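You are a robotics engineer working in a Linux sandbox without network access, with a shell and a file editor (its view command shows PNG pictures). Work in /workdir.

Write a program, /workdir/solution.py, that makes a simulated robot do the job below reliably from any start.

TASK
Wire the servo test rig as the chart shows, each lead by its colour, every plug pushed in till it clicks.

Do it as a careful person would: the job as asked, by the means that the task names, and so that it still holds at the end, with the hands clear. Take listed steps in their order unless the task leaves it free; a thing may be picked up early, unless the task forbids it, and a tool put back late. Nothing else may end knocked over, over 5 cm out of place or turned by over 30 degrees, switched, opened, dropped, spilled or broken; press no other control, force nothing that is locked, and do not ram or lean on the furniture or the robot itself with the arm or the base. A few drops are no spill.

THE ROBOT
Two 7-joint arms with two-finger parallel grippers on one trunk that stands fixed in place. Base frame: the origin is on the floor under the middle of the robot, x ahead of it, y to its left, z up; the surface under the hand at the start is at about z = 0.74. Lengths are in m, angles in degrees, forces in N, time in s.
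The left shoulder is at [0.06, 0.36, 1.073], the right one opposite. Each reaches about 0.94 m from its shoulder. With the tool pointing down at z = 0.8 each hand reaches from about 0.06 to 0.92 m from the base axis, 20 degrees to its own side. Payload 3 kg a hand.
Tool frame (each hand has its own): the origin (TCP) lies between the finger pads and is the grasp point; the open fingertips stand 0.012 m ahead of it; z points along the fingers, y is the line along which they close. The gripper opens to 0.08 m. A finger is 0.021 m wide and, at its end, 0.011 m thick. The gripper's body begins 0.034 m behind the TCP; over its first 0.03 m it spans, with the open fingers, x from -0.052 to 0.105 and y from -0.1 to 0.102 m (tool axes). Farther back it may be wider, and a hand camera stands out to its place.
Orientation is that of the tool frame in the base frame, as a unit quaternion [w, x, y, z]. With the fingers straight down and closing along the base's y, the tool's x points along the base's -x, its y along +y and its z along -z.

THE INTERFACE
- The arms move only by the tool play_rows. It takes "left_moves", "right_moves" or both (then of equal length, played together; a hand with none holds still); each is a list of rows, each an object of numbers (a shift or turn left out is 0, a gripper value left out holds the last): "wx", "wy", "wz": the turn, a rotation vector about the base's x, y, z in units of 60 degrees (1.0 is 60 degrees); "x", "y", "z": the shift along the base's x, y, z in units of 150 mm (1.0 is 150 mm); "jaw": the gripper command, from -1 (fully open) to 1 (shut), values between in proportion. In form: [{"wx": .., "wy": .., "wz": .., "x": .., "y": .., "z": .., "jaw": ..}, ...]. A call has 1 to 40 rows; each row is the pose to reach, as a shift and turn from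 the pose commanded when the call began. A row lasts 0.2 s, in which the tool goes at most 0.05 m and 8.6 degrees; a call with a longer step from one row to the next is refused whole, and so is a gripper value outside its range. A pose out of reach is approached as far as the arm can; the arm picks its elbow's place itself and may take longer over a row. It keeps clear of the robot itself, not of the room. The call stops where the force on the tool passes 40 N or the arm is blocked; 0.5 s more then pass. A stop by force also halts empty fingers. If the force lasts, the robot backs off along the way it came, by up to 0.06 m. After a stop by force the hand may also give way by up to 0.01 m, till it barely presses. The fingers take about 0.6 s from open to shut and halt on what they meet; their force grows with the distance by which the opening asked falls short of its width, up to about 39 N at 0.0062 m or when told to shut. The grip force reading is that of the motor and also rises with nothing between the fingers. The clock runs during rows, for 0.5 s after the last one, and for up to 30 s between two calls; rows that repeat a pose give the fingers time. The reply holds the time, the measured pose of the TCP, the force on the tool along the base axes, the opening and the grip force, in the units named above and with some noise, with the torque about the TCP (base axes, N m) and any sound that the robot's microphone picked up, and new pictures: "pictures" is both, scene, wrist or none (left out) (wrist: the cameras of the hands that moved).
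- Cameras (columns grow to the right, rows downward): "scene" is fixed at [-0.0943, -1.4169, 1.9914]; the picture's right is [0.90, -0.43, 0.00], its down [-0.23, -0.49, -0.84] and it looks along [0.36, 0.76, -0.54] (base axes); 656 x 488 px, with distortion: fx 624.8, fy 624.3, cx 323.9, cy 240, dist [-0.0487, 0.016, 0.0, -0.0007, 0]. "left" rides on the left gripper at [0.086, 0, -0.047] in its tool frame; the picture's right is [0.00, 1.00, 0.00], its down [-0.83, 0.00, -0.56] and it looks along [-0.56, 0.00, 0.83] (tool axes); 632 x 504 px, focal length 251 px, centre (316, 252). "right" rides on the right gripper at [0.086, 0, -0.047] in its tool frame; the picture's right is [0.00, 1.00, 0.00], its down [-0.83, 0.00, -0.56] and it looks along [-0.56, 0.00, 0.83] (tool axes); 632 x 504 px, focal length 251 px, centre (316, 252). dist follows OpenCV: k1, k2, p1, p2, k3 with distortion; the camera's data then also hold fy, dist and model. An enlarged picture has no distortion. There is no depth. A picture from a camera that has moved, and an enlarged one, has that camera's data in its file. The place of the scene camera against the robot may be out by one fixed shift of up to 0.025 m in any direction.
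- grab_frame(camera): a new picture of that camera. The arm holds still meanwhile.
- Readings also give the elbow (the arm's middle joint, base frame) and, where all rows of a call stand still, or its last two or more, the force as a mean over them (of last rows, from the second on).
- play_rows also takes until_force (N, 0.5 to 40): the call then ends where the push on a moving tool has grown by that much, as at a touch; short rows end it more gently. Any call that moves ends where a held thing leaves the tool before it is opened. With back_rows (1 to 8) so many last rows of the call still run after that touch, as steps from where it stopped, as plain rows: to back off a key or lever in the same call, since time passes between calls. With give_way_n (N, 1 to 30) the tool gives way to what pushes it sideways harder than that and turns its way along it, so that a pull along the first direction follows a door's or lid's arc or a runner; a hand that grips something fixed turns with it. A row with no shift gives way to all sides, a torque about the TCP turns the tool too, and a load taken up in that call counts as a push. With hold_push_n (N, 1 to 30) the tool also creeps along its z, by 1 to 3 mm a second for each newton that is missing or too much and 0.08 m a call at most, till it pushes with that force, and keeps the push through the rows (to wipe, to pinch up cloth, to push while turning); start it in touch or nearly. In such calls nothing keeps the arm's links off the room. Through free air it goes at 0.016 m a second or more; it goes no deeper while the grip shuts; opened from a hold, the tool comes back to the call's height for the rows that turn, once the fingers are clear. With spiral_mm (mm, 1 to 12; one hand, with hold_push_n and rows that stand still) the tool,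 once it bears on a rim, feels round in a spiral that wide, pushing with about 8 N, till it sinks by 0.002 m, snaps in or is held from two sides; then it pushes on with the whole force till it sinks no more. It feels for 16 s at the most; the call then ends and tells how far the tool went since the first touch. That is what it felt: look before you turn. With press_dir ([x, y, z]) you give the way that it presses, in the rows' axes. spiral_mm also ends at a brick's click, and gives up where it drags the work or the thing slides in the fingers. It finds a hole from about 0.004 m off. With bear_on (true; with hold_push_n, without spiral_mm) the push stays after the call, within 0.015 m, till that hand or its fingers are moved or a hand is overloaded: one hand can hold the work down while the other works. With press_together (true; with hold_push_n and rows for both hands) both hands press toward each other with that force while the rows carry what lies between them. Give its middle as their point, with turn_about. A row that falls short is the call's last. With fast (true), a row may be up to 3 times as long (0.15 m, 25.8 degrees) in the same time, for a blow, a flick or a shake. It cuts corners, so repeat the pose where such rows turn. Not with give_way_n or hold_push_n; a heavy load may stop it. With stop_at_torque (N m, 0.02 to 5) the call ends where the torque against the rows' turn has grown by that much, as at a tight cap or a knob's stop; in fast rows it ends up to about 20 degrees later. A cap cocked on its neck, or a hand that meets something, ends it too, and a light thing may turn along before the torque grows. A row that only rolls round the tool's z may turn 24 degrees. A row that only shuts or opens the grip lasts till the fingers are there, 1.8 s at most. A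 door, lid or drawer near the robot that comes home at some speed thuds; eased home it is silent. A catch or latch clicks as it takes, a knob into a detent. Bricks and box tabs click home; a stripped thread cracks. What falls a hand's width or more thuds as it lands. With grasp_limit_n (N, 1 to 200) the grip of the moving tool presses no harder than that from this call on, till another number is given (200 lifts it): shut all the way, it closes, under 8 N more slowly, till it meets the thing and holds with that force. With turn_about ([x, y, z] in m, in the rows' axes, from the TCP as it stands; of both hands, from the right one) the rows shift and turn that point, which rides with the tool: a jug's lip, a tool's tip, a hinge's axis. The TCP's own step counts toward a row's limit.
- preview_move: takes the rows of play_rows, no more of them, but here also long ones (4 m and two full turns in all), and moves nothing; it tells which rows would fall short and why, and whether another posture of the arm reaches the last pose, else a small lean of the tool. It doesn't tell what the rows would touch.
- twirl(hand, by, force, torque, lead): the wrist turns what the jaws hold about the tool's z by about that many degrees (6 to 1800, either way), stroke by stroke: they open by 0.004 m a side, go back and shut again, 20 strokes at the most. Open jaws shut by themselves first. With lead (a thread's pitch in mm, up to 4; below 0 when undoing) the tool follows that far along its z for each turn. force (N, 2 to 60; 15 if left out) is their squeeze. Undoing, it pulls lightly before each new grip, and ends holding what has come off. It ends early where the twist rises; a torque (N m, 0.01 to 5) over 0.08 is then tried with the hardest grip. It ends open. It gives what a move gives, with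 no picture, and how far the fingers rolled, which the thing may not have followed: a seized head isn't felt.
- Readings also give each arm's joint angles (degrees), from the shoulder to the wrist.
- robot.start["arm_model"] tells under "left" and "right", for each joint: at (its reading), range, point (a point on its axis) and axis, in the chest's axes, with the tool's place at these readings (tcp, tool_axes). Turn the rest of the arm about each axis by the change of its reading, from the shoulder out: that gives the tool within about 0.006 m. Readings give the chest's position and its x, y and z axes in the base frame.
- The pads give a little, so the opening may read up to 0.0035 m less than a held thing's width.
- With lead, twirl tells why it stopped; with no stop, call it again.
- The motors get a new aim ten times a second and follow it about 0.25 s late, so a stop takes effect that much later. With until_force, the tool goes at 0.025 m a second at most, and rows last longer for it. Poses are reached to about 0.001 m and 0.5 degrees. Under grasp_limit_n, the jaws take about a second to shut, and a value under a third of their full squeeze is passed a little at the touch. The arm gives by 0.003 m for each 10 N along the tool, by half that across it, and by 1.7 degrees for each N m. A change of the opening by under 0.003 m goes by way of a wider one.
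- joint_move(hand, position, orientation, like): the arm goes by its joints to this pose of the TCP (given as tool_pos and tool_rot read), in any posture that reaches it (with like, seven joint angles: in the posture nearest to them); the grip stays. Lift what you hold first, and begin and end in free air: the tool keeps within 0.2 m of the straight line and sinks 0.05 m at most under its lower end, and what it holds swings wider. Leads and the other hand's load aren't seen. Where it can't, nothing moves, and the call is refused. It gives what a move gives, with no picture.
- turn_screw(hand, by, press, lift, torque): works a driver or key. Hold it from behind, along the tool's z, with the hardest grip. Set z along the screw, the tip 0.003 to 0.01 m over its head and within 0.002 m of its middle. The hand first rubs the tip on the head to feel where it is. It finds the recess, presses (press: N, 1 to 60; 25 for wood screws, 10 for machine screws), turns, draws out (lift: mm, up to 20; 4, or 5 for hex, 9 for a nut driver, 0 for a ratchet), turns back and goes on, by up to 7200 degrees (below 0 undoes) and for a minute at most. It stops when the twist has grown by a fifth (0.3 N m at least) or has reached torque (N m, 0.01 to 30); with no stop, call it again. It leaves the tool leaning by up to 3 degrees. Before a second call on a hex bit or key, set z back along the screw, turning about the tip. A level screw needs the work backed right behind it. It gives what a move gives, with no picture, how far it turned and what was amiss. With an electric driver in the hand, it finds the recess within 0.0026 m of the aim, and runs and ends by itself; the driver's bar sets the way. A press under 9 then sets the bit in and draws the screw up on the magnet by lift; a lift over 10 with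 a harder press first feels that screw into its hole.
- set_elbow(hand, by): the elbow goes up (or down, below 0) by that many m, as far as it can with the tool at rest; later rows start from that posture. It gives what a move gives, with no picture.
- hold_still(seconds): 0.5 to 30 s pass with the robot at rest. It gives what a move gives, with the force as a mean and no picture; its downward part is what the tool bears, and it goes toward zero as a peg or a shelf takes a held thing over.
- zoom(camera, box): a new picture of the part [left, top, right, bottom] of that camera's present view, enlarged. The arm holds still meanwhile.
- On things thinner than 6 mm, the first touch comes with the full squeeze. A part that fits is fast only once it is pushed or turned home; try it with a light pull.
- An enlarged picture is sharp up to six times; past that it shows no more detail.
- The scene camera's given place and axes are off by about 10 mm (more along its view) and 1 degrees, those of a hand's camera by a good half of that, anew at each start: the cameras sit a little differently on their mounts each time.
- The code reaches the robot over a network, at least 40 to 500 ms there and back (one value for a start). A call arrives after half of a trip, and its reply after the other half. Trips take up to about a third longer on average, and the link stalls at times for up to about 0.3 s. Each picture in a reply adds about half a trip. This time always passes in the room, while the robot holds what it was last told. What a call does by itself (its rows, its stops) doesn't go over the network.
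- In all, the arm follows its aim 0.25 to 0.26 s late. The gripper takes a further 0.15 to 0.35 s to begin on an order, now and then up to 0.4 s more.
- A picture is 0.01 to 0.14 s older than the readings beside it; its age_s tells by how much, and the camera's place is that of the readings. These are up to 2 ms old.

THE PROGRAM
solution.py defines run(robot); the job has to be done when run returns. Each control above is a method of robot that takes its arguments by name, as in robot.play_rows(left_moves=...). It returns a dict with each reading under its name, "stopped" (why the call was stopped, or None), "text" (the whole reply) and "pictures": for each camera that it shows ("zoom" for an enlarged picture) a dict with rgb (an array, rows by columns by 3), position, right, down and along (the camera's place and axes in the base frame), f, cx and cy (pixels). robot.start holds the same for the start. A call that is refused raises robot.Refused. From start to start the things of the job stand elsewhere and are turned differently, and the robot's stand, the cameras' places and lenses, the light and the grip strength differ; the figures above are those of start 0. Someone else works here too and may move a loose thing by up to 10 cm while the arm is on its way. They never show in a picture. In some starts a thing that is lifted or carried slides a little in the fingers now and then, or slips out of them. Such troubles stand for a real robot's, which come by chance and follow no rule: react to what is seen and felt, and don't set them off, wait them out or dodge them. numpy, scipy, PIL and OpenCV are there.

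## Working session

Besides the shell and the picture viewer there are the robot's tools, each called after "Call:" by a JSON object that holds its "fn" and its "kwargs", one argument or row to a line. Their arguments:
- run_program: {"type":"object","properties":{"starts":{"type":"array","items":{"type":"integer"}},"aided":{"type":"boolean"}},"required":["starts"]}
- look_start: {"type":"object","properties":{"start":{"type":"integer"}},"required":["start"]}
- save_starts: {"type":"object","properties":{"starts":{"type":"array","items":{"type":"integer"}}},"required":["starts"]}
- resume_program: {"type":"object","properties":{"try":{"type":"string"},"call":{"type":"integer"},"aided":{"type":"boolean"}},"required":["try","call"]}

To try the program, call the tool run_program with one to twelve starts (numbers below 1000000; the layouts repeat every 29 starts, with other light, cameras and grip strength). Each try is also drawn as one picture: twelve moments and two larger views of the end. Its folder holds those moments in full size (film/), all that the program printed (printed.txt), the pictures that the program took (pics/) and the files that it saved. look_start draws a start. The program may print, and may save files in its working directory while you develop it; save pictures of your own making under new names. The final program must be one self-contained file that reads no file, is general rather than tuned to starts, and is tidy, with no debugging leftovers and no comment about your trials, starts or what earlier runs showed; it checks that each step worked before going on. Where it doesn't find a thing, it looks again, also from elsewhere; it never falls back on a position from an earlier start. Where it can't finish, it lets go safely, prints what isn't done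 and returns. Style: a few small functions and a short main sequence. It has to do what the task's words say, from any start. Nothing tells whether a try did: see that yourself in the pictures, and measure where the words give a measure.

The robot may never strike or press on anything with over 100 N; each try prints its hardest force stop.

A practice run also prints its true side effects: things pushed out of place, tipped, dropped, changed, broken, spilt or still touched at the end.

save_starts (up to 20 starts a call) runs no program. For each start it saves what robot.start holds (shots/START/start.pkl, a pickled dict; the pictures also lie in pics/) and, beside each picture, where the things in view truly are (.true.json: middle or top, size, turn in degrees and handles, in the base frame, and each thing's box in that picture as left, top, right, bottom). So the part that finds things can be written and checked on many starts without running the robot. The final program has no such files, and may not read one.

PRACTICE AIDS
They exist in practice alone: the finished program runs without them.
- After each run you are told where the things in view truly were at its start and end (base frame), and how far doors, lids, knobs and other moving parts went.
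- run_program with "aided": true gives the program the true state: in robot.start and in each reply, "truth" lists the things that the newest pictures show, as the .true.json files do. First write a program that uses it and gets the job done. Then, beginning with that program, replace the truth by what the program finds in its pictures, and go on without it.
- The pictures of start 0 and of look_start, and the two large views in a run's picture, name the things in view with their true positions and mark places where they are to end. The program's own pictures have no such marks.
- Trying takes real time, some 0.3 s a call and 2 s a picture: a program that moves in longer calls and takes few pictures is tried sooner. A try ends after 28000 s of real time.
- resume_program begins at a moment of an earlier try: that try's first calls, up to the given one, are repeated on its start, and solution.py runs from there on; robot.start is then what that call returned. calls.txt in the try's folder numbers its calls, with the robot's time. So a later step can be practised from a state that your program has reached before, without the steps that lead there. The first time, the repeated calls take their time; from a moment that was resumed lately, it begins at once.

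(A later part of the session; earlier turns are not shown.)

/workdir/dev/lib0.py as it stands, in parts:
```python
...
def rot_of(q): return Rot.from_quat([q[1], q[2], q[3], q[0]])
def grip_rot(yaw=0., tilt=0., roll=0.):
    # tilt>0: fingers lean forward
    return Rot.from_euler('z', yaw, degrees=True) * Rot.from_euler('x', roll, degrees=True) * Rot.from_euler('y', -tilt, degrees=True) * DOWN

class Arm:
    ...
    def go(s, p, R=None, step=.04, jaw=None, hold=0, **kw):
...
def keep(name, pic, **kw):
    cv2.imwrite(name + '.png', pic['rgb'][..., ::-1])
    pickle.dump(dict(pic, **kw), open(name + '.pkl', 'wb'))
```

Call:
{"fn": "run_program", "kwargs": {
  "starts": [0,2,13]
}}

```text
start 0: the program ran to its end; ended at 61 s after 31 calls; force stops 0; side effects: none; picture: runs/004_start0/film.png
truly, at the start (base frame, m): yellow stop lead middle [0.569, 0.209, 0.743]; yellow stop plug middle [0.674, 0.199, 0.747], turned -110.0 degrees; yellow stop plug middle [0.656, 0.15, 0.747], turned -110.0 degrees; red power lead middle [0.54, 0.337, 0.743]; red power plug middle [0.636, 0.375, 0.747], turned -83.0 degrees; red power plug middle [0.642, 0.323, 0.747], turned -83.0 degrees; green bus lead middle [0.587, -0.111, 0.743]; green bus plug middle [0.669, -0.046, 0.747], turned -66.0 degrees; green bus plug middle [0.69, -0.094, 0.747], turned -66.0 degrees; white bus lead middle [0.605, 0.056, 0.743]; white bus plug middle [0.698, 0.104, 0.747], turned -77.0 degrees; white bus plug middle [0.71, 0.054, 0.747], turned -77.0 degrees; green trial ball middle [0.715, -0.295, 0.758], turned 90.0 degrees; red trial ball middle [0.715, -0.345, 0.758], turned 90.0 degrees; orange jaw middle [0.566, -0.386, 0.748], turned 120.0 degrees; white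 jaw middle [0.628, -0.387, 0.748], turned 120.0 degrees
truly, at the end (base frame, m): yellow stop lead middle [0.569, 0.209, 0.743]; yellow stop plug middle [0.674, 0.199, 0.747], turned -110.0 degrees; yellow stop plug middle [0.656, 0.15, 0.747], turned -110.0 degrees; red power lead middle [0.54, 0.337, 0.743]; red power plug middle [0.636, 0.375, 0.747], turned -83.0 degrees; red power plug middle [0.642, 0.323, 0.747], turned -83.0 degrees; green bus lead middle [0.587, -0.111, 0.743]; green bus plug middle [0.669, -0.046, 0.747], turned -66.0 degrees; green bus plug middle [0.69, -0.094, 0.747], turned -66.0 degrees; white bus lead middle [0.605, 0.056, 0.743]; white bus plug middle [0.698, 0.104, 0.747], turned -77.0 degrees; white bus plug middle [0.71, 0.054, 0.747], turned -77.0 degrees; orange jaw middle [0.566, -0.386, 0.748], turned 120.0 degrees; white jaw middle [0.628, -0.387, 0.748], turned 120.0 degrees; red trial ball middle [0.715, -0.345, 0.758], turned 90.0 degrees; yellow trial ball middle [0.715, -0.395, 0.758], turned 90.0 degrees
0 [0.0001 0.0001 0.0003] [0. 0. 0.] [4.8, 17.4, 11.2, 114.5, -4.4, 48.5, 18.4]
1 [-0.0007  0.0004  0.    ] [ 0.02 -0.07 -0.11] [20.2, 21.1, -8.0, 130.4, -33.2, 5.0, 45.8]
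2 [ 0.0001  0.0005 -0.0001] [ 0.14 -0.07  0.17] [-19.3, 28.6, 25.5, 125.0, -22.2, 11.0, -2.3]
3 [-0.0003 -0.0001 -0.0008] [-0.17  0.04 -0.17] [29.0, 30.0, -8.7, 114.6, -25.3, 23.9, 69.0]
4 [ 0.0003  0.0003 -0.0002] [-0.01  0.    0.02] [31.2, 22.7, -13.7, 122.5, -43.4, 28.9, 52.9]
5 [0.0001 0.0001 0.    ] [ 0.01  0.   -0.02] [-24.1, 26.6, 37.6, 132.1, 2.2, 3.1, 8.6]
6 [-0.0001  0.0003  0.    ] [-0.23 -0.23  0.23] [-4.4, 27.2, 20.6, 106.2, -12.2, 48.6, 22.4]
7 [-0.0016 -0.0005  0.0004] [ 0.1  -0.06  0.13] [-5.8, 30.8, 11.4, 120.4, -25.9, 15.6, 27.5]
8 [ 0.0002 -0.0005 -0.0014] [ 0.1  -0.06  0.13] [9.3, 34.6, 8.7, 112.7, -27.0, 20.5, 40.4]
9 [-0.0005 -0.0009  0.    ] [-0.19 -0.13  0.18] [72.2, 43.3, -65.5, 134.4, -51.4, -27.1, 84.3]
[0.75, 0, 0.785] every row is in reach
[0.75, -0.05, 0.785] every row is in reach
[0.75, -0.1, 0.785] every row is in reach
[0.7, -0.15, 0.755] every row is in reach
10 [-0.0002  0.0007  0.0011] [0. 0. 0.] [22.2, 26.0, 6.7, 100.8, -3.7, 53.4, 30.5]
11 [-0.0004 -0.0001  0.0001] [-0.09  0.18 -0.14] [36.8, 27.9, -9.8, 117.5, -29.4, 15.0, 56.3]
12 [-0.0008  0.     -0.0001] [ 0.18 -0.1  -0.07] [42.6, 40.0, -10.5, 96.4, -18.3, 35.2, 74.5]
13 [ 0.0005  0.0002 -0.0002] [-0.08  0.17 -0.14] [7.5, 31.3, 13.4, 116.5, -19.2, 13.8, 10.8]
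14 [-0.0002 -0.0008  0.    ] [ 0.14  0.04 -0.18] [7.3, 29.5, 20.1, 121.9, -2.7, 3.7, 29.1]
15 [ 0.0001 -0.0001 -0.0004] [ 0.    0.11 -0.04] [47.1, 32.1, -16.0, 107.0, -30.4, 39.5, 53.7]
16 [ 0.      0.0004 -0.0002] [0.23 0.   0.23] [26.8, 34.4, -0.3, 91.9, 0.4, 53.7, 26.2]
17 [-0.0006 -0.0001  0.0003] [0.11 0.07 0.01] [38.0, 44.8, -5.8, 92.6, -8.3, 30.6, 41.0]
18 [-0.0002 -0.0002  0.0002] [0.11 0.07 0.01] [28.1, 36.1, -5.3, 109.4, -7.8, 21.1, 31.1]
19 [ 0.0005 -0.0003  0.0001] [ 0.11 -0.24  0.04] [76.8, 38.6, -49.5, 127.3, -19.7, -7.4, 62.9]
[0.75, 0, 0.785] every row is in reach
[0.75, 0.05, 0.785] every row is in reach
[0.75, 0.1, 0.785] every row is in reach
[0.7, 0.15, 0.755] every row is in reach

start 2: the program ran to its end; ended at 53 s after 31 calls; force stops 0; side effects: none; picture: runs/004_start2/film.png
truly, at the start (base frame, m): yellow stop lead middle [0.61, 0.223, 0.743]; yellow stop plug middle [0.7, 0.277, 0.747], turned -73.0 degrees; yellow stop plug middle [0.715, 0.228, 0.747], turned -73.0 degrees; red power lead middle [0.543, 0.357, 0.743]; red power plug middle [0.642, 0.332, 0.747], turned -119.0 degrees; red power plug middle [0.617, 0.286, 0.747], turned -119.0 degrees; green bus lead middle [0.582, -0.104, 0.743]; green bus plug middle [0.662, -0.037, 0.747], turned -64.0 degrees; green bus plug middle [0.685, -0.084, 0.747], turned -64.0 degrees; white bus lead middle [0.58, 0.022, 0.743]; white bus plug middle [0.659, 0.091, 0.747], turned -63.0 degrees; white bus plug middle [0.683, 0.045, 0.747], turned -63.0 degrees; green trial ball middle [0.715, -0.295, 0.758], turned 90.0 degrees; orange jaw middle [0.567, -0.386, 0.748], turned 120.0 degrees; red trial ball middle [0.715, -0.345, 0.758], turned 90.0 degrees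; white jaw middle [0.628, -0.387, 0.748], turned 120.0 degrees
truly, at the end (base frame, m): yellow stop lead middle [0.61, 0.223, 0.743]; yellow stop plug middle [0.7, 0.277, 0.747], turned -73.0 degrees; yellow stop plug middle [0.715, 0.228, 0.747], turned -73.0 degrees; red power lead middle [0.543, 0.357, 0.743]; red power plug middle [0.642, 0.332, 0.747], turned -119.0 degrees; red power plug middle [0.617, 0.286, 0.747], turned -119.0 degrees; green bus lead middle [0.582, -0.104, 0.743]; green bus plug middle [0.662, -0.037, 0.747], turned -64.0 degrees; green bus plug middle [0.685, -0.084, 0.747], turned -64.0 degrees; white bus lead middle [0.58, 0.022, 0.743]; white bus plug middle [0.659, 0.091, 0.747], turned -63.0 degrees; white bus plug middle [0.683, 0.045, 0.747], turned -63.0 degrees; orange jaw middle [0.567, -0.386, 0.748], turned 120.0 degrees; white jaw middle [0.628, -0.387, 0.748], turned 120.0 degrees; red trial ball middle [0.715, -0.345, 0.758], turned 90.0 degrees; yellow trial ball middle [0.715, -0.395, 0.758], turned 90.0 degrees
0 [ 0.0009  0.0012 -0.0008] [0. 0. 0.] [7.7, 17.4, 7.9, 114.4, -3.2, 48.4, 17.4]
1 [ 0.001   0.0004 -0.0005] [ 0.09 -0.07  0.14] [22.5, 21.4, -10.0, 130.4, -29.5, 4.7, 43.0]
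2 [ 0.0016  0.001  -0.0001] [-0.14  0.22  0.11] [-18.3, 28.5, 24.8, 124.8, -19.4, 11.1, -4.5]
3 [ 0.0009  0.0003 -0.0006] [0.1  0.19 0.14] [31.5, 30.3, -11.2, 114.4, -22.9, 23.9, 67.6]
4 [-0.0001  0.0001  0.0006] [ 0.12 -0.24 -0.01] [34.3, 22.8, -16.8, 122.9, -42.1, 28.0, 52.2]
5 [-0.0001  0.0003 -0.0002] [-0.01 -0.09  0.11] [-22.9, 26.2, 37.0, 132.2, 6.0, 2.8, 5.7]
6 [ 0.0005 -0.0015  0.0004] [ 0.11 -0.11  0.  ] [-1.8, 26.9, 17.9, 105.9, -10.8, 48.7, 21.5]
7 [-0.0004  0.001  -0.0015] [-0.34  0.07 -0.04] [-3.1, 30.9, 8.8, 120.4, -20.8, 15.0, 23.3]
8 [0.0002 0.0008 0.0008] [-0.24  0.07  0.08] [10.5, 34.1, 7.4, 113.1, -24.0, 20.2, 37.8]
9 [ 0.0012 -0.0006 -0.0002] [-0.07  0.01 -0.15] [68.1, 37.5, -58.8, 136.8, -40.0, -23.5, 69.3]
[0.75, 0, 0.785] every row is in reach
[0.75, -0.05, 0.785] every row is in reach
[0.75, -0.1, 0.785] every row is in reach
[0.7, -0.15, 0.755] every row is in reach
10 [-0.0004 -0.0006 -0.0012] [0. 0. 0.] [23.7, 26.0, 4.9, 101.1, -2.7, 53.0, 29.7]
11 [-0.0005 -0.001  -0.0015] [-0.22  0.04 -0.05] [38.7, 28.2, -11.8, 117.8, -27.8, 14.2, 55.1]
12 [ 0.0005  0.001  -0.0002] [0.17 0.04 0.17] [43.9, 40.4, -12.0, 96.0, -16.4, 35.3, 73.0]
13 [ 0.0002  0.0003 -0.0001] [ 0.01  0.19 -0.02] [8.5, 31.1, 12.5, 116.7, -17.2, 13.5, 9.1]
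14 [ 0.0002 -0.0007  0.0002] [-0.1   0.02 -0.11] [8.5, 29.3, 19.1, 121.9, -0.6, 3.6, 27.4]
15 [-0.0002 -0.0004 -0.0006] [0.21 0.03 0.13] [48.6, 32.2, -17.7, 107.4, -29.0, 38.7, 52.8]
16 [-0.0005 -0.0001  0.0003] [ 0.   -0.34  0.11] [28.3, 34.1, -2.0, 92.3, 1.3, 53.3, 25.8]
17 [ 0.0005 -0.0007  0.    ] [ 0.08 -0.06  0.24] [39.0, 45.0, -7.0, 92.6, -6.8, 30.2, 39.9]
18 [-0.0013 -0.0008 -0.0005] [ 0.08 -0.06  0.24] [29.3, 36.1, -6.5, 109.9, -6.4, 20.6, 30.0]
19 [-0.0004 -0.0008 -0.0015] [ 0.25  0.12 -0.03] [76.6, 38.5, -48.8, 127.5, -16.9, -7.4, 60.4]
[0.75, 0, 0.785] every row is in reach
[0.75, 0.05, 0.785] every row is in reach
[0.75, 0.1, 0.785] every row is in reach
[0.7, 0.15, 0.755] every row is in reach

start 13: the program ran to its end; ended at 63 s after 31 calls; force stops 0; side effects: none; picture: runs/004_start13/film.png
truly, at the start (base frame, m): yellow stop lead middle [0.595, 0.069, 0.744]; yellow stop plug middle [0.698, 0.055, 0.747], turned -114.0 degrees; yellow stop plug middle [0.68, 0.006, 0.747], turned -112.0 degrees; red power lead middle [0.535, 0.118, 0.744]; red power plug middle [0.616, 0.182, 0.747], turned -67.0 degrees; red power plug middle [0.636, 0.133, 0.748], turned -64.0 degrees; green bus lead middle [0.483, -0.139, 0.743]; green bus plug middle [0.587, -0.128, 0.747], turned -99.0 degrees; green bus plug middle [0.579, -0.18, 0.747], turned -99.0 degrees; white bus lead middle [0.612, -0.11, 0.743]; white bus plug middle [0.699, -0.091, 0.747], turned -71.0 degrees; white bus plug middle [0.717, -0.14, 0.747], turned -71.0 degrees; green trial ball middle [0.715, -0.445, 0.758], turned 90.0 degrees; red trial ball middle [0.715, -0.495, 0.758], turned 90.0 degrees; white jaw middle [0.628, -0.537, 0.748], turned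 120.0 degrees; yellow trial ball middle [0.715, -0.545, 0.758], turned 90.0 degrees
truly, at the end (base frame, m): yellow stop lead middle [0.595, 0.069, 0.744]; yellow stop plug middle [0.698, 0.055, 0.747], turned -114.0 degrees; yellow stop plug middle [0.68, 0.006, 0.747], turned -112.0 degrees; red power lead middle [0.535, 0.118, 0.744]; red power plug middle [0.616, 0.182, 0.747], turned -67.0 degrees; red power plug middle [0.636, 0.133, 0.748], turned -64.0 degrees; green bus lead middle [0.483, -0.139, 0.743]; green bus plug middle [0.587, -0.128, 0.747], turned -99.0 degrees; green bus plug middle [0.579, -0.18, 0.747], turned -99.0 degrees; white bus lead middle [0.612, -0.11, 0.743]; white bus plug middle [0.699, -0.091, 0.747], turned -71.0 degrees; white bus plug middle [0.717, -0.14, 0.747], turned -71.0 degrees; orange jaw middle [0.567, -0.536, 0.748], turned 120.0 degrees; white jaw middle [0.628, -0.537, 0.748], turned 120.0 degrees; green trial ball middle [0.715, -0.445, 0.758], turned 90.0 degrees; red trial ball middle [0.715, -0.495, 0.758], turned 90.0 degrees
0 [-0.0002 -0.0002 -0.0012] [0.   0.   0.11] [9.9, 17.3, 5.9, 114.6, -2.3, 48.2, 17.1]
1 [0.     0.     0.0002] [ 0.14 -0.07 -0.09] [24.1, 21.3, -11.3, 130.8, -27.3, 4.4, 41.1]
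2 [ 0.0005 -0.0006  0.    ] [-0.06 -0.05 -0.  ] [-16.8, 28.1, 23.5, 125.2, -18.0, 10.4, -5.3]
3 [-0.0005 -0.001   0.0005] [-0.02 -0.18 -0.02] [33.3, 30.2, -12.9, 115.0, -21.3, 23.2, 66.5]
4 [ 0.001  -0.0002  0.0012] [-0.05 -0.15  0.22] [36.2, 23.1, -18.6, 122.7, -40.3, 27.9, 51.2]
5 [0.0003 0.     0.    ] [0.19 0.16 0.22] [-21.9, 25.8, 36.2, 131.9, 7.6, 3.4, 4.7]
6 [ 0.0006 -0.0001 -0.0004] [-0.23  0.    0.11] [-1.0, 26.9, 16.8, 105.9, -9.8, 48.6, 20.8]
7 [ 0.0006 -0.0006  0.0011] [0.  0.3 0. ] [-2.1, 30.6, 8.1, 120.2, -19.7, 15.6, 22.8]
8 [-0.0004  0.0006  0.0002] [-0.01 -0.06  0.11] [13.2, 33.9, 4.9, 113.4, -21.5, 19.5, 36.4]
9 [-0.0001  0.0016  0.001 ] [0.11 0.23 0.04] [67.7, 36.1, -57.8, 137.7, -37.1, -22.5, 65.8]
[0.75, 0, 0.785] every row is in reach
[0.75, -0.05, 0.785] every row is in reach
[0.75, -0.1, 0.785] every row is in reach
[0.7, -0.15, 0.755] every row is in reach
10 [-0.001  -0.0011 -0.0009] [0.   0.   0.11] [16.9, 26.4, 12.5, 101.1, -6.9, 53.3, 32.3]
11 [-0.0005 -0.0019 -0.0006] [-0.02  0.04  0.11] [31.9, 27.7, -5.3, 117.2, -35.3, 15.5, 60.1]
12 [-0.0005 -0.0002 -0.0005] [-0.18 -0.14 -0.13] [38.3, 39.7, -5.6, 96.0, -23.6, 36.3, 77.5]
13 [ 0.0006  0.0005 -0.0009] [-0.09 -0.31 -0.16] [4.7, 31.9, 15.8, 116.3, -24.7, 13.7, 15.0]
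14 [-0.0007 -0.0002 -0.0005] [0.09 0.09 0.17] [4.7, 30.0, 21.9, 121.8, -8.6, 3.9, 33.3]
15 [-0.0003  0.     -0.0002] [-0.1  -0.11 -0.02] [42.4, 31.5, -10.8, 106.8, -34.4, 40.7, 56.1]
16 [ 0.     -0.0008  0.0004] [0.34 0.   0.34] [22.8, 34.3, 4.4, 92.1, -2.8, 53.6, 27.8]
17 [-0.0005  0.0013  0.0002] [ 0.1  -0.06  0.13] [34.8, 44.8, -2.1, 92.3, -12.9, 30.9, 43.8]
18 [ 0.0007  0.0007 -0.0013] [ 0.1  -0.06  0.13] [24.7, 36.3, -2.0, 109.1, -12.6, 21.2, 34.3]
19 [0.0005 0.0001 0.0002] [ 0.04  0.01 -0.11] [75.8, 38.1, -50.0, 126.3, -28.9, -6.8, 70.8]
[0.75, 0, 0.785] every row is in reach
[0.75, 0.05, 0.785] every row is in reach
[0.75, 0.1, 0.785] every row is in reach
[0.7, 0.15, 0.755] every row is in reach
```

```bash
cd /workdir; cat > dev/ba.py <<'EOF'
import sys, pickle, numpy as np, cv2
from scipy.spatial.transform import Rotation as Rot
from scipy.optimize import least_squares
def load(d, ids): return [pickle.load(open(f'{d}/v{i:02d}.pkl','rb')) for i in ids]
def axes(p):
    M=np.stack([p['right'],p['down'],p['along']],1); U,_,V=np.linalg.svd(M); return U@V
def matches(V):
    sift=cv2.SIFT_create(contrastThreshold=.02); F=[]
    for v in V:
        g=cv2.resize(cv2.cvtColor(v['rgb'],cv2.COLOR_RGB2GRAY),None,fx=2,fy=2,interpolation=cv2.INTER_CUBIC)
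        k,d=sift.detectAndCompute(g,None); F.append(((np.array([x.pt for x in k])-.25+.5)/2-.5,d))
    out=[]
    for i in range(len(V)):
        for j in range(i):
            for a,b in cv2.BFMatcher().knnMatch(F[i][1],F[j][1],k=2):
                if a.distance<.7*b.distance:
                    u,w=F[i][0][a.queryIdx],F[j][0][a.trainIdx]
                    if np.linalg.norm(u-w)>3: out.append((i,j,*u,*w))
    return np.array(out)
def res(x,V,M,A,P):
    dR=Rot.from_rotvec(x[3:6]).as_matrix()
    C=P+A@x[:3]; B=A@dR
    f=V[0]['f']*(1+x[6])
    def ray(i,u):
        n=(u-[V[0]['cx']+x[7],V[0]['cy']+x[8]])/f
        n=n*(1+x[9]*(n**2).sum(1))[:,None]
        r=np.einsum('nij,nj->ni',B[i],np.c_[n,np.ones(len(n))]); return r/np.linalg.norm(r,axis=1)[:,None]
    i,j=M[:,0].astype(int),M[:,1].astype(int)
    a,b=ray(i,M[:,2:4]),ray(j,M[:,4:6]); t=C[i]-C[j]
    na,nb=np.cross(t,a),np.cross(t,b)
    return (na*b).sum(1)/np.sqrt((na**2).sum(1)+(nb**2).sum(1))*f
if __name__=='__main__':
  out={}
  for s in (0,2,13):
    for ids in (range(10),range(10,20)):
        V=load(f'runs/004_start{s}',ids); M=matches(V)
        A=np.array([axes(v) for v in V]); P=np.array([v['position'] for v in V])
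        x=np.zeros(10); M=M[abs(res(x,V,M,A,P))<10]
        for sc in (3,1,.3):
            x=least_squares(res,x,args=(V,M,A,P),loss='cauchy',f_scale=sc,x_scale=[.001]*3+[.003]*3+[.003,1,1,.003]).x
        r=res(x,V,M,A,P)
        print(s,len(M),'mm',np.round(x[:3]*1e3,2),'deg',np.round(np.degrees(x[3:6]),2),'f,cx,cy,k',np.round(x[6:],4),'med',np.median(abs(r)).round(3),V[0]['f'])
        g=lambda y:res(np.r_[y,0,-.5,-.5,0],V,M,A,P)
        y=least_squares(g,x[:6],loss='cauchy',f_scale=.3,x_scale=[.001]*3+[.003]*3).x
        print('     ',np.round(y[:3]*1e3,2),np.round(np.degrees(y[3:6]),2),np.median(abs(g(y))).round(3))
        out[s,V[0]['side']]=y
        T=Rot.from_quat(np.roll(V[0]['rot'],-1)).as_matrix()
        print('     nominal',np.round(T.T@(V[0]['position']-V[0]['pos']),4),np.round(T.T@A[0],4).T.ravel())
  pickle.dump(out,open('dev/ba.pkl','wb'))
EOF
time python3 dev/ba.py
```

```text
0 8467 mm [-2.76 -2.47 -1.8 ] deg [-0.34 -0.75  0.18] f,cx,cy,k [-6.0000e-04 -1.1144e+00 -8.0000e-04 -1.4000e-03] med 0.146 251.4
      [-2.51 -2.57 -2.01] [-0.24 -0.67  0.18] 0.152
     nominal [ 0.0856  0.0008 -0.0477] [-2.000e-04  1.000e+00  1.300e-03 -8.269e-01  6.000e-04 -5.623e-01
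 -5.623e-01 -1.100e-03  8.269e-01]
0 7745 mm [-0.21 -3.48  4.23] deg [-0.03  0.01  0.8 ] f,cx,cy,k [-6.000e-04 -7.057e-01  1.025e-01 -9.000e-04] med 0.147 251.4
      [-0.2  -3.73  4.02] [0.07 0.05 0.79] 0.149
     nominal [ 0.0853 -0.0008 -0.0469] [-8.000e-04  1.000e+00  1.400e-03 -8.270e-01  1.000e-04 -5.622e-01
 -5.622e-01 -1.600e-03  8.270e-01]
2 6714 mm [-0.47  1.48  0.78] deg [ 0.1   0.08 -0.19] f,cx,cy,k [-0.0061 -1.0048 -0.586   0.0016] med 0.16 251.4
      [-0.47  1.39 -0.6 ] [ 0.03  0.17 -0.22] 0.16
     nominal [ 0.0869  0.0008 -0.0476] [ 4.000e-04  1.000e+00  1.000e-04 -8.263e-01  4.000e-04 -5.632e-01
 -5.632e-01  1.000e-04  8.263e-01]
2 8064 mm [ 0.72 -0.35  2.27] deg [-0.05 -0.11  0.31] f,cx,cy,k [-1.300e-03 -8.080e-01 -8.238e-01  8.000e-04] med 0.165 251.4
      [ 0.91 -0.33  2.01] [-0.12 -0.07  0.31] 0.166
     nominal [ 0.0851  0.0006 -0.0466] [ 9.000e-04  1.000e+00  5.000e-04 -8.264e-01  1.100e-03 -5.630e-01
 -5.630e-01  1.000e-04  8.264e-01]
13 6139 mm [-1.24 -2.31 -0.59] deg [ 0.46  0.38 -0.38] f,cx,cy,k [-0.0018  0.1564 -1.3965  0.0021] med 0.176 251.4
      [-1.24 -2.08 -0.69] [ 0.28  0.23 -0.38] 0.183
     nominal [ 0.0873 -0.0008 -0.0478] [-2.000e-04  1.000e+00 -4.000e-04 -8.276e-01 -4.000e-04 -5.614e-01
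 -5.614e-01  2.000e-04  8.276e-01]
13 9211 mm [-1.8   2.86  7.74] deg [-0.23 -0.28  0.19] f,cx,cy,k [ 0.0024 -0.0297 -0.1095 -0.0009] med 0.131 251.4
      [-2.08  2.78  8.17] [-0.14 -0.33  0.19] 0.133
     nominal [ 0.0859  0.0013 -0.0465] [-2.000e-04  1.000e+00 -4.000e-04 -8.277e-01 -4.000e-04 -5.612e-01
 -5.612e-01  2.000e-04  8.277e-01]
real	1m28.167s
user	2m40.095s
sys	0m2.666s
```

```bash
cd /workdir; cat > dev/q.py <<'EOF'
import sys; sys.path.insert(0,'dev')
from ba import *
np.set_printoptions(suppress=True,linewidth=150)
for v in load('runs/004_start0',range(0,14)):
    T=Rot.from_quat(np.roll(v['rot'],-1)).as_matrix()
    N=np.array([[0,1,0],[-.827,0,-.562],[-.562,0,.827]]).T
    print(np.round(T.T@(v['position']-v['pos'])*1e3,2), np.round(Rot.from_matrix(N.T@T.T@axes(v)).as_rotvec(degrees=True),2), np.round(T.T@(v['position']-v['cmd'])*1e3,2))
# rectified front views
B=pickle.load(open('dev/ba.pkl','rb'))
def fix(v,y):
    A=axes(v); return v['position']+A@y[:3], A@Rot.from_rotvec(y[3:]).as_matrix()
def sample(v,y,Pts):
    C,A=fix(v,y); Q=(Pts-C)@A
    u=Q[...,0]/Q[...,2]*v['f']+v['cx']-.5; w=Q[...,1]/Q[...,2]*v['f']+v['cy']-.5
    return cv2.remap(v['rgb'],u.astype('f'),w.astype('f'),cv2.INTER_CUBIC)
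from scipy.optimize import minimize
for s in (0,2,13):
  for side,ids in (('left',range(10)),('right',range(10,20))):
    V=load(f'runs/004_start{s}',ids); M=matches([V[i] for i in (1,2,3,7,8)]); W=[V[i] for i in (1,2,3,7,8)]
    pts=[]
    for m in M:
        Am=np.zeros((3,3));b=np.zeros(3);rs=[]
        for i,u in ((int(m[0]),m[2:4]),(int(m[1]),m[4:6])):
            C,A=fix(W[i],B[s,side]); r=A@np.r_[(u-[315.5,251.5])/251.4,1]; r/=np.linalg.norm(r); Q=np.eye(3)-np.outer(r,r); Am+=Q;b+=Q@C;rs.append((Q,C,r))
        p=np.linalg.solve(Am,b)
        if np.linalg.norm(rs[0][0]@(p-rs[0][1]))<.0002 and rs[0][2]@rs[1][2]<.97: pts.append(p)
    pts=np.array(pts); f=pts[(pts[:,2]>.748)&(pts[:,2]<.81)&(pts[:,0]>.755)&(pts[:,0]<.785)]
    c=least_squares(lambda c:f[:,0]-c[0]-c[1]*(f[:,1]-.1)-c[2]*(f[:,2]-.78),[.77,0,0],loss='cauchy',f_scale=.0003).x
    print(s,side,len(f),c.round(4))
    if s==0:
        Z,Y=np.meshgrid(np.arange(.86,.735,-.00025),np.arange(.42,-.06,-.00025) if side=='left' else np.arange(.26,-.22,-.00025),indexing='ij')
        ims=[sample(V[i],B[s,side],np.stack([c[0]+c[1]*(Y-.1),Y,Z],-1)) for i in ((7,8) if side=='left' else (8,))]
        cv2.imwrite(f'pics/f_{side}.png',np.vstack(ims)[...,::-1])
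cv2.imwrite('pics/m.png',np.vstack([cv2.imread(f'pics/f_{s}.png') for s in ('left','right')]))
EOF
time python3 dev/q.py
```

```text
[ 85.6   0.8 -47.7] [-0.02 -0.07 -0.03] [ 85.5   0.9 -48. ]
[ 85.39   0.81 -47.34] [-0.02  0.02 -0.07] [ 86.02   1.21 -47.64]
[ 85.65   1.1  -47.68] [ 0.   -0.18 -0.07] [ 85.79   1.6  -47.62]
[ 84.83   0.69 -47.29] [ 0.03  0.04 -0.01] [ 85.39   0.72 -46.65]
[ 85.43   0.94 -47.15] [ 0.02 -0.03 -0.01] [ 85.25   1.16 -46.77]
[ 85.24   0.88 -47.67] [0.06 0.02 0.01] [ 85.13   0.97 -47.67]
[ 85.41   0.85 -47.45] [ 0.05 -0.02  0.02] [ 85.51   1.15 -47.45]
[ 85.48   0.95 -47.54] [-0.06 -0.08 -0.07] [ 86.92   0.46 -48.35]
[ 85.37   0.95 -47.2 ] [-0.03 -0.02 -0.05] [ 85.54   0.45 -45.8 ]
[ 85.3    0.66 -47.45] [ 0.07 -0.15 -0.11] [ 85.68  -0.24 -47.77]
[ 85.3  -0.8 -46.9] [-0.01 -0.09 -0.01] [ 85.5  -0.1 -48. ]
[ 85.67  -0.54 -46.79] [-0.02 -0.08 -0.04] [ 85.99  -0.64 -47.04]
[ 85.12   0.23 -46.55] [-0.04 -0.14  0.01] [ 85.83  -0.11 -46.7 ]
[ 85.67  -0.86 -46.59] [ 0.01 -0.   -0.07] [ 85.23  -0.89 -46.22]
0 left 298 [0.7651 0.0013 0.0033]
0 right 155 [ 0.7655 -0.0017  0.0014]
2 left 254 [ 0.7633  0.0046 -0.0004]
2 right 107 [ 0.7659 -0.0028  0.0208]
13 left 144 [ 0.7623 -0.0019  0.0077]
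13 right 246 [ 0.7647 -0.0007  0.0035]
real	0m21.807s
user	0m34.457s
sys	0m1.124s
```

View /workdir/pics/m.png

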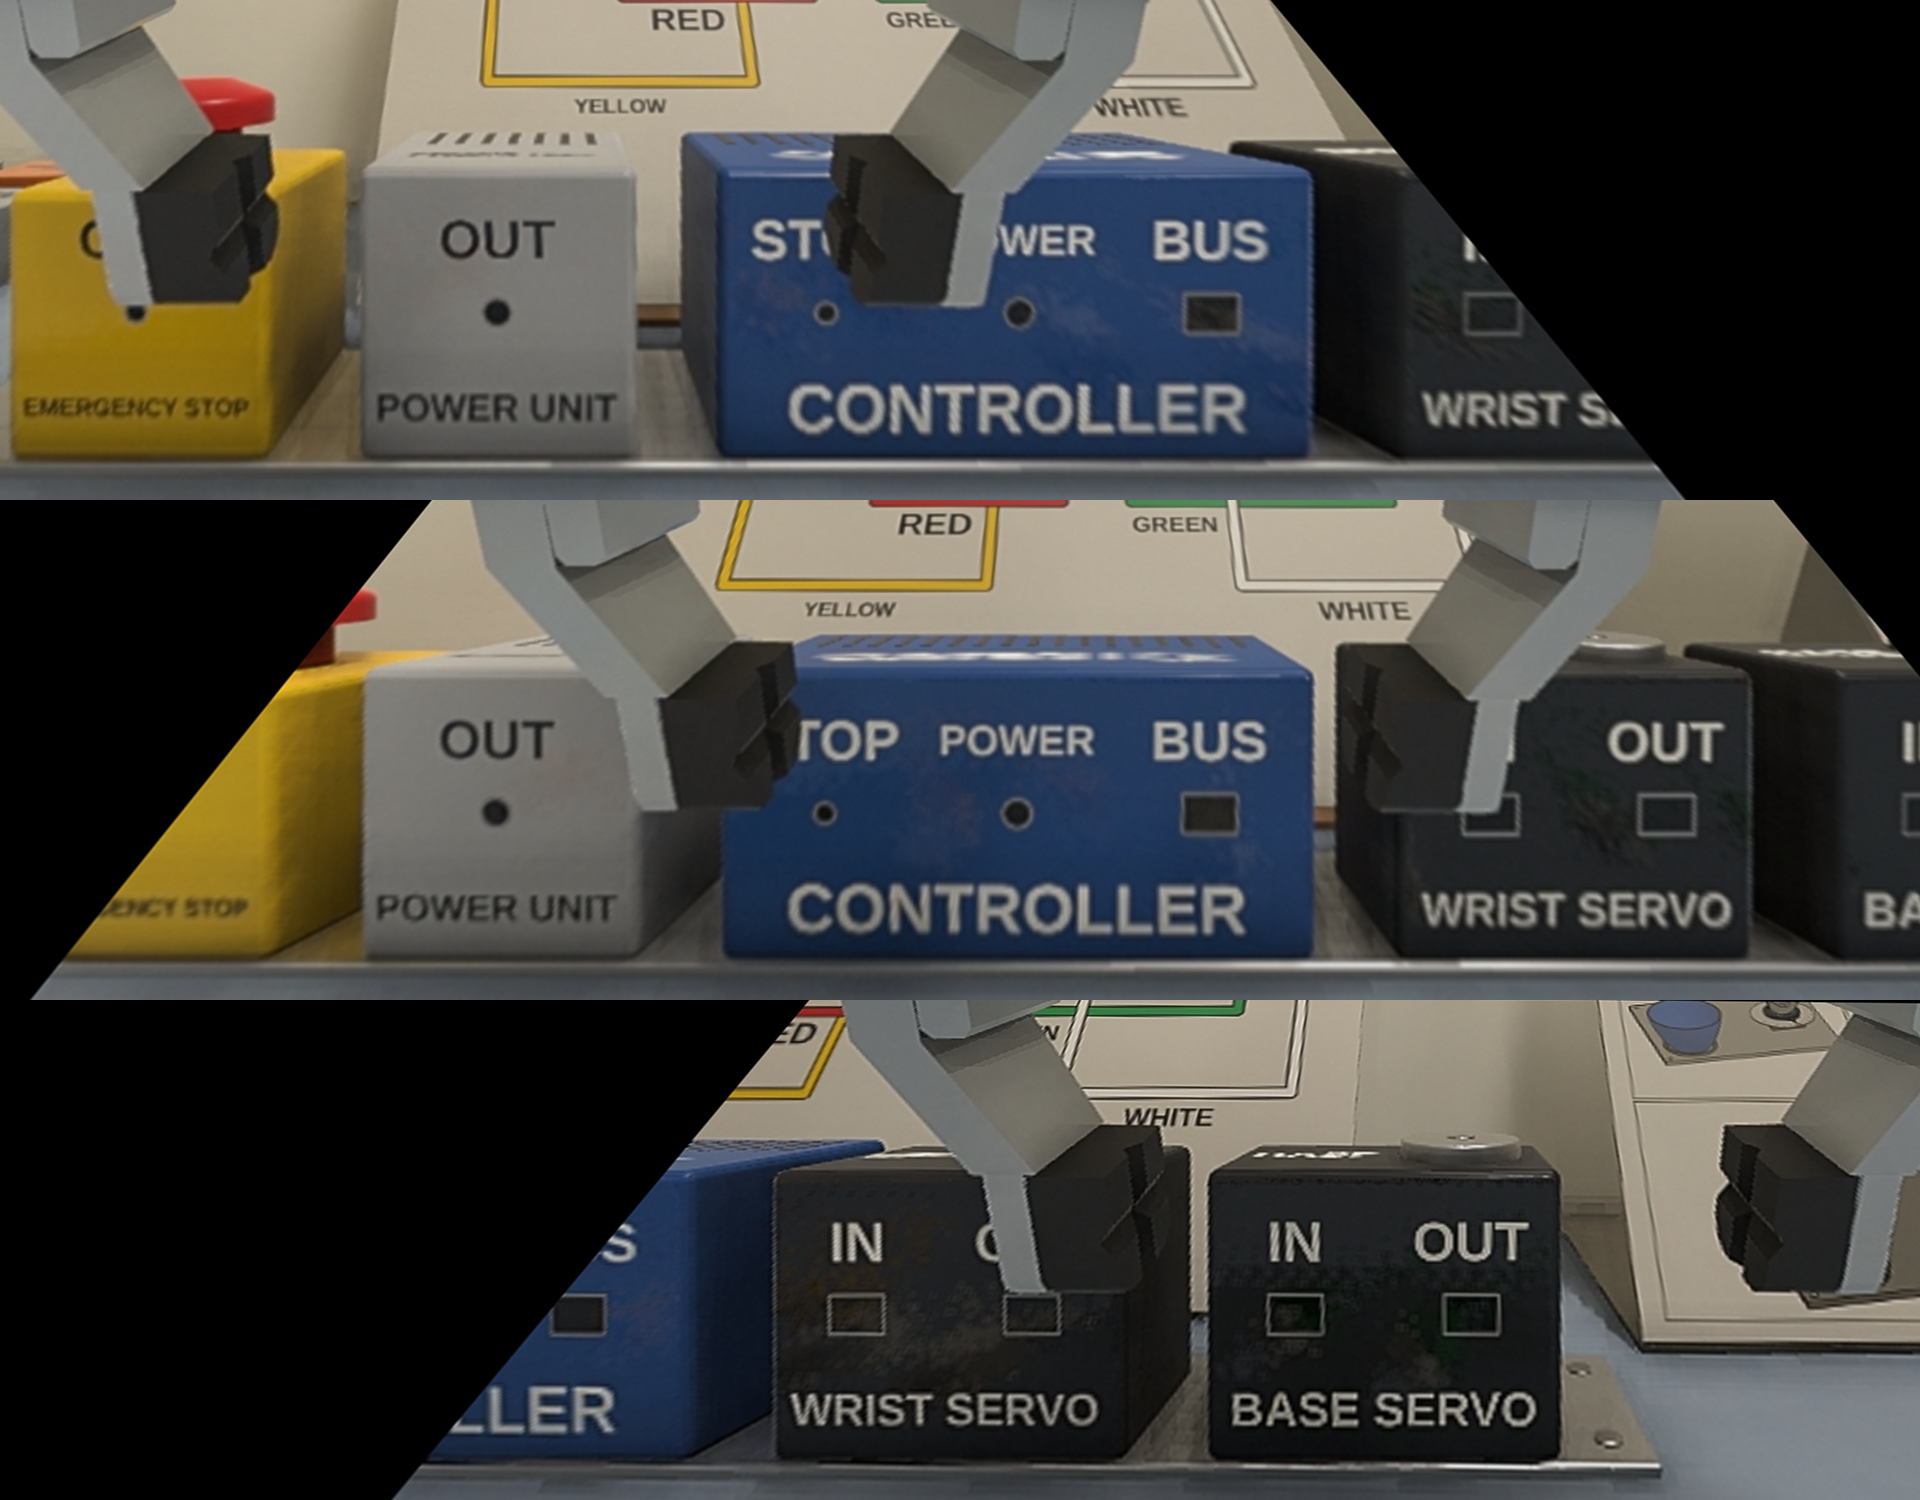

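```bash
cd /workdir; cat > dev/q2.py <<'EOF'
import sys; sys.path.insert(0,'dev')
from ba import *
B=pickle.load(open('dev/ba.pkl','rb'))
def fix(v,y):
    A=axes(v); return v['position']+A@y[:3], A@Rot.from_rotvec(y[3:]).as_matrix()
def sample(v,y,Pts):
    C,A=fix(v,y); Q=(Pts-C)@A
    u=Q[...,0]/Q[...,2]*v['f']+v['cx']-.5; w=Q[...,1]/Q[...,2]*v['f']+v['cy']-.5
    return cv2.remap(v['rgb'],u.astype('f'),w.astype('f'),cv2.INTER_CUBIC)
rows=[]
for z in (.755,.7475):
  ims=[]
  for name,c,yaw in (('d',(.674,.199),-20),('b1',(.656,.15),-20),('e',(.642,.323),7),('e',(.636,.375),7),('c',(.698,.104),13),('b2',(.669,-.046),24)):
    v=pickle.load(open(f'runs/003_start0/{name}.pkl','rb'))
    a,b=np.meshgrid(np.arange(.035,-.035,-.000125),np.arange(.02,-.02,-.000125),indexing='ij')
    t=np.radians(yaw)
    im=sample(v,B[0,'left'],np.stack([c[0]+a*np.cos(t)-b*np.sin(t),c[1]+a*np.sin(t)+b*np.cos(t),z+0*a],-1))
    for k in range(0,560,40): cv2.line(im,(0,k),(30 if k!=280 else 320,k),(0,255,255),1); cv2.putText(im,str(35-k//8),(32,k+4),0,.4,(0,255,255))
    cv2.line(im,(160,0),(160,560),(0,255,255),1)
    ims.append(im)
  rows.append(np.hstack(ims))
cv2.imwrite('pics/m.png',np.vstack(rows)[...,::-1])
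EOF
python3 dev/q2.py
```

```text
(no output)
```

View /workdir/pics/m.png

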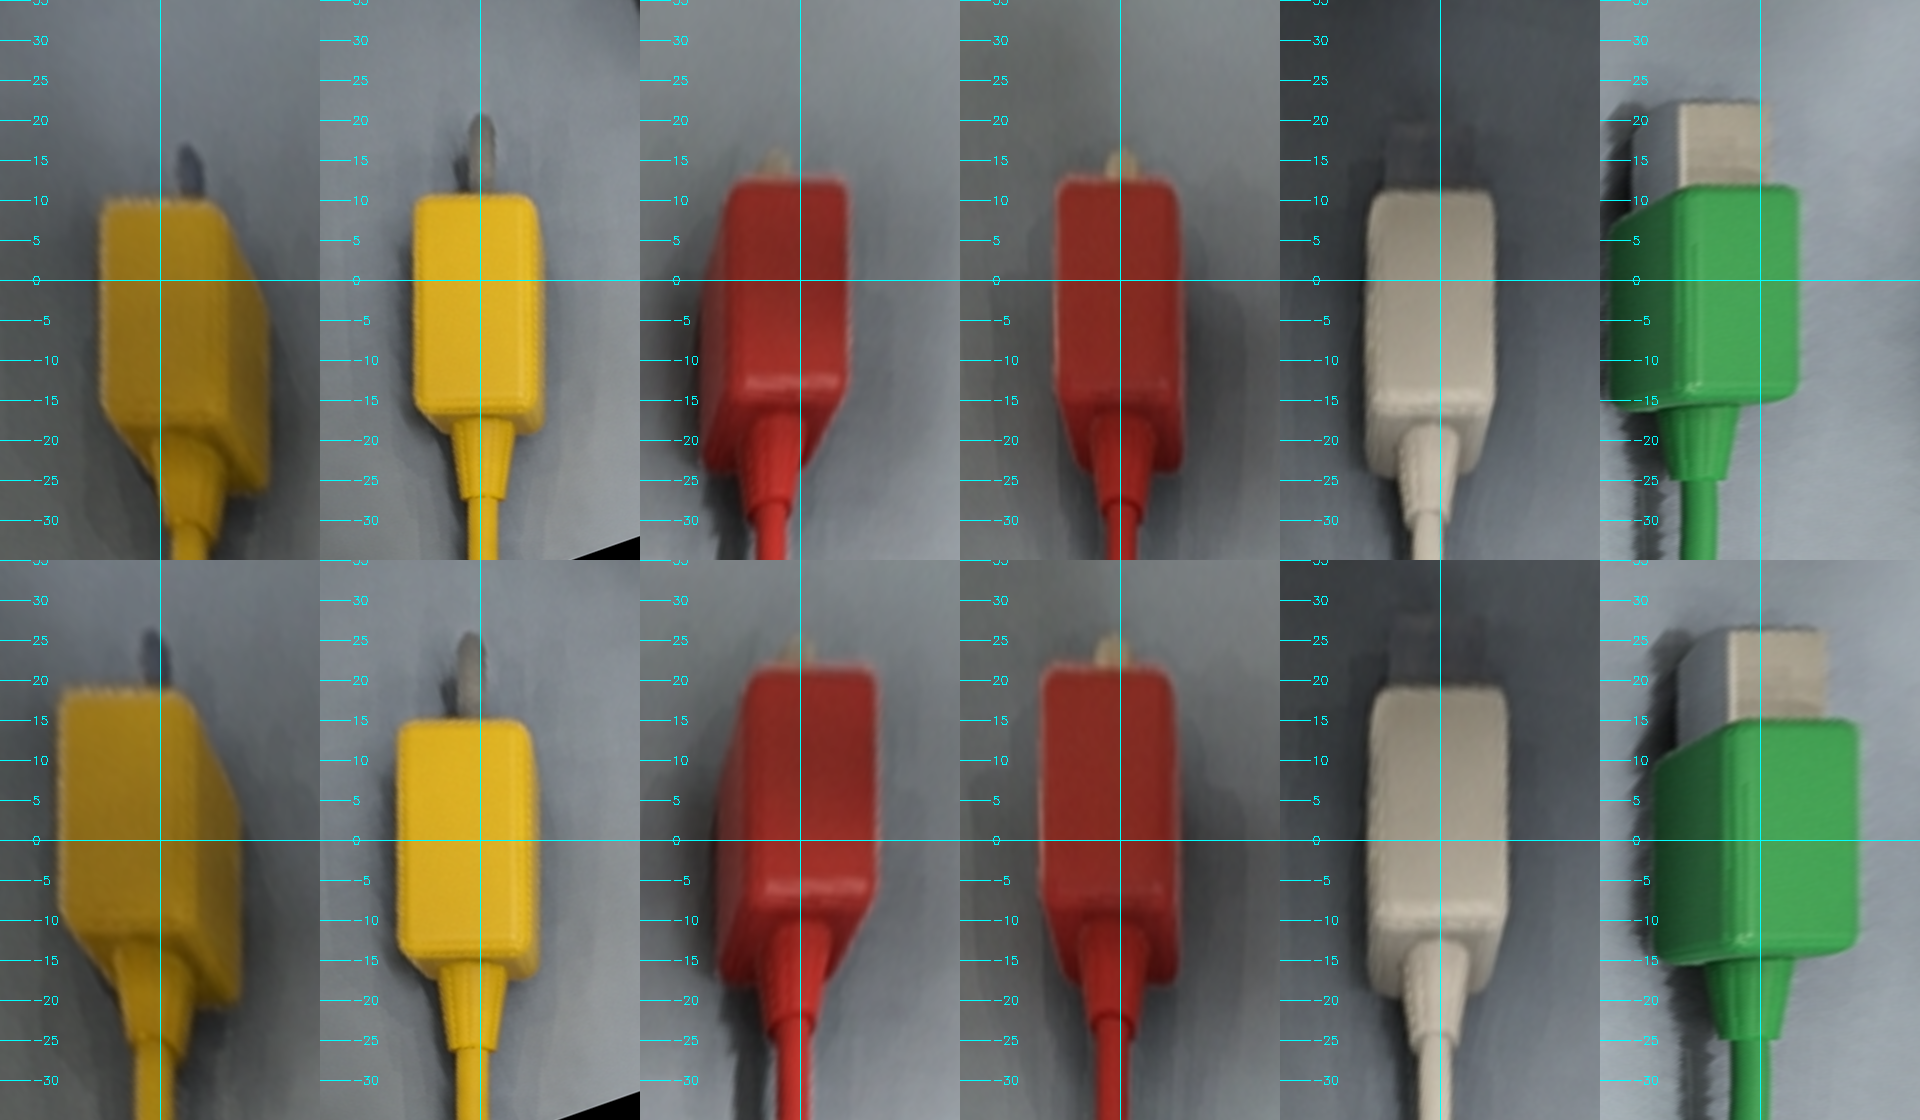

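```bash
cd /workdir; cat >> dev/lib0.py <<'EOF'
_log = open('log.txt', 'w')
def log(*a): print(*a, file=_log, flush=True)
def jaw(w): return float(1 - 2 * w / .08)
def state(A, tag):
    r = A.last; s = A.side
    extra = [l for l in r['text'].split('\n') if not l.startswith(('left', 'right', 'chest', 'clock', 'truth'))]
    log(tag, r['clock'], r[s + '_tool_pos'], np.round((rot_of(r[s + '_tool_rot']) * A.R.inv()).as_rotvec(degrees=True), 1), 'F', r[s + '_force'], 'T', r[s + '_torque'], r[s + '_grip_width'], r[s + '_finger_force'], r['stopped'], [e[:200] for e in extra])
def settle(A, p, R=None, **kw):
    A.go(p, R, hold=1, **kw)
    for k in range(2):
        e = p - np.array(A.last[A.side + '_tool_pos'])
        if np.linalg.norm(e) < .0003: break
        A.go(A.p + e, hold=1); state(A, ' settle')
def plugs(r, c): return [t for t in r['truth'] if t['name'].startswith(c) and t['name'].endswith('plug')]
EOF
cat > dev/e3.py <<'EOF'
def run(robot):
    L, R = Arm(robot, 'left'), Arm(robot, 'right')
    R.go([.45,-.35,1.05])
    A = L
    for n, (c, yaw, ys) in enumerate((((.656,.15), -20, .214), ((.674,.199), -20, .386))):
        if n:
            r = A.go([.6,.25,.95], grip_rot(), pictures='both'); keep('top', r['pictures']['left'])
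            P = min(plugs(r, 'yellow'), key=lambda t: t['centre'][2]); log(plugs(r, 'yellow'))
            c, yaw = P['centre'][:2], P['yaw'] + 90
        d = np.array([np.cos(np.radians(yaw)), np.sin(np.radians(yaw)), 0])
        g = np.r_[c, .7555] + d * (-2.5 - 4.5) * 1e-3
        A.go(g + [0, 0, .05], grip_rot(yaw, 15), jaw=jaw(.032)); state(A, 'above')
        settle(A, g + [0, 0, .02]); 
        r = A.go(A.p - [0, 0, .02], until_force=5, pictures='wrist'); state(A, 'down'); keep('down%d' % n, r['pictures']['left'])
        r = A.go(A.p, jaw=1., pictures='wrist'); state(A, 'shut'); keep('shut%d' % n, r['pictures']['left'])
        r = A.go(A.p + [0, 0, .035], step=.01); state(A, 'up')
        p = np.array([.765 - .015 - .018 - .01, ys, .782 + .008])
        settle(A, p, grip_rot(0, 15), step=.02); state(A, 'pre')
        keep('pre%d' % n, robot.grab_frame(camera='left')['pictures']['left'])
        keep('prez%d' % n, robot.zoom(camera='left', box=[256,250,376,380])['pictures']['zoom'])
        log(plugs(robot.grab_frame(camera='left'), 'yellow'))
        p0 = A.p.copy()
        for k in range(3, 16):
            r = A.go(p0 + [.002 * k, 0, 0], step=.002, hold=2); state(A, 'push%d' % k)
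            if r['left_force'][0] < -18: break
        keep('inz%d' % n, robot.zoom(camera='left', box=[256,250,376,380])['pictures']['zoom'])
        log(plugs(robot.grab_frame(camera='left'), 'yellow'))
        A.go(A.p, jaw=jaw(.028)); state(A, 'open')
        r = A.go(A.p + [-.01, 0, .04], step=.01, pictures='wrist'); state(A, 'away'); keep('away%d' % n, r['pictures']['left'])
        A.go(A.p + [-.05, 0, .04])
    r = A.go([.6,.25,.95], grip_rot(), pictures='both'); keep('end', r['pictures']['left']); log(plugs(r, 'yellow'))
EOF
cat dev/lib0.py dev/e3.py > solution.py
```

```text
(no output)
```

Call:
{"fn": "run_program", "kwargs": {
  "starts": [0],
  "aided": true
}}

```text
start 0: the program ran to its end; ended at 99 s after 65 calls; force stops 3, the hardest at 48 N; side effects: none; picture: runs/005_start0/film.png
truly, at the start (base frame, m): yellow stop lead middle [0.569, 0.209, 0.743]; yellow stop plug middle [0.674, 0.199, 0.747], turned -110.0 degrees; yellow stop plug middle [0.656, 0.15, 0.747], turned -110.0 degrees; red power lead middle [0.54, 0.337, 0.743]; red power plug middle [0.636, 0.375, 0.747], turned -83.0 degrees; red power plug middle [0.642, 0.323, 0.747], turned -83.0 degrees; green bus lead middle [0.587, -0.111, 0.743]; green bus plug middle [0.669, -0.046, 0.747], turned -66.0 degrees; green bus plug middle [0.69, -0.094, 0.747], turned -66.0 degrees; white bus lead middle [0.605, 0.056, 0.743]; white bus plug middle [0.698, 0.104, 0.747], turned -77.0 degrees; white bus plug middle [0.71, 0.054, 0.747], turned -77.0 degrees; green trial ball middle [0.715, -0.295, 0.758], turned 90.0 degrees; red trial ball middle [0.715, -0.345, 0.758], turned 90.0 degrees; orange jaw middle [0.566, -0.386, 0.748], turned 120.0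 degrees; white jaw middle [0.628, -0.387, 0.748], turned 120.0 degrees
truly, at the end (base frame, m): yellow stop lead middle [0.653, 0.233, 0.752]; yellow stop plug middle [0.731, 0.186, 0.747], turned -136.0 degrees; yellow stop plug middle [0.751, 0.213, 0.781], turned -89.0 degrees; red power lead middle [0.54, 0.337, 0.743]; red power plug middle [0.636, 0.375, 0.747], turned -83.0 degrees; red power plug middle [0.642, 0.323, 0.747], turned -83.0 degrees; green bus lead middle [0.587, -0.111, 0.743]; green bus plug middle [0.669, -0.046, 0.747], turned -66.0 degrees; green bus plug middle [0.69, -0.094, 0.747], turned -66.0 degrees; white bus lead middle [0.605, 0.056, 0.743]; white bus plug middle [0.698, 0.104, 0.747], turned -77.0 degrees; white bus plug middle [0.71, 0.054, 0.747], turned -77.0 degrees; orange jaw middle [0.566, -0.386, 0.748], turned 120.0 degrees; white jaw middle [0.628, -0.387, 0.748], turned 120.0 degrees; red trial ball middle [0.715, -0.345, 0.758], turned 90.0 degrees; yellow trial ball middle [0.715, -0.395, 0.758], turned 90.0 degrees
STOP stopped in row 2 (left hand): the force on the tool passed its limit at 41 N (the readings are from after the stop); the commanded pose is now the measured one
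STOP stopped in row 2 (left hand): the force on the tool passed its limit at 43 N (the readings are from after the stop); the commanded pose is now the measured one
STOP stopped in row 1 (left hand): the force on the tool passed its limit at 48 N (the readings are from after the stop); the commanded pose is now the measured one
```

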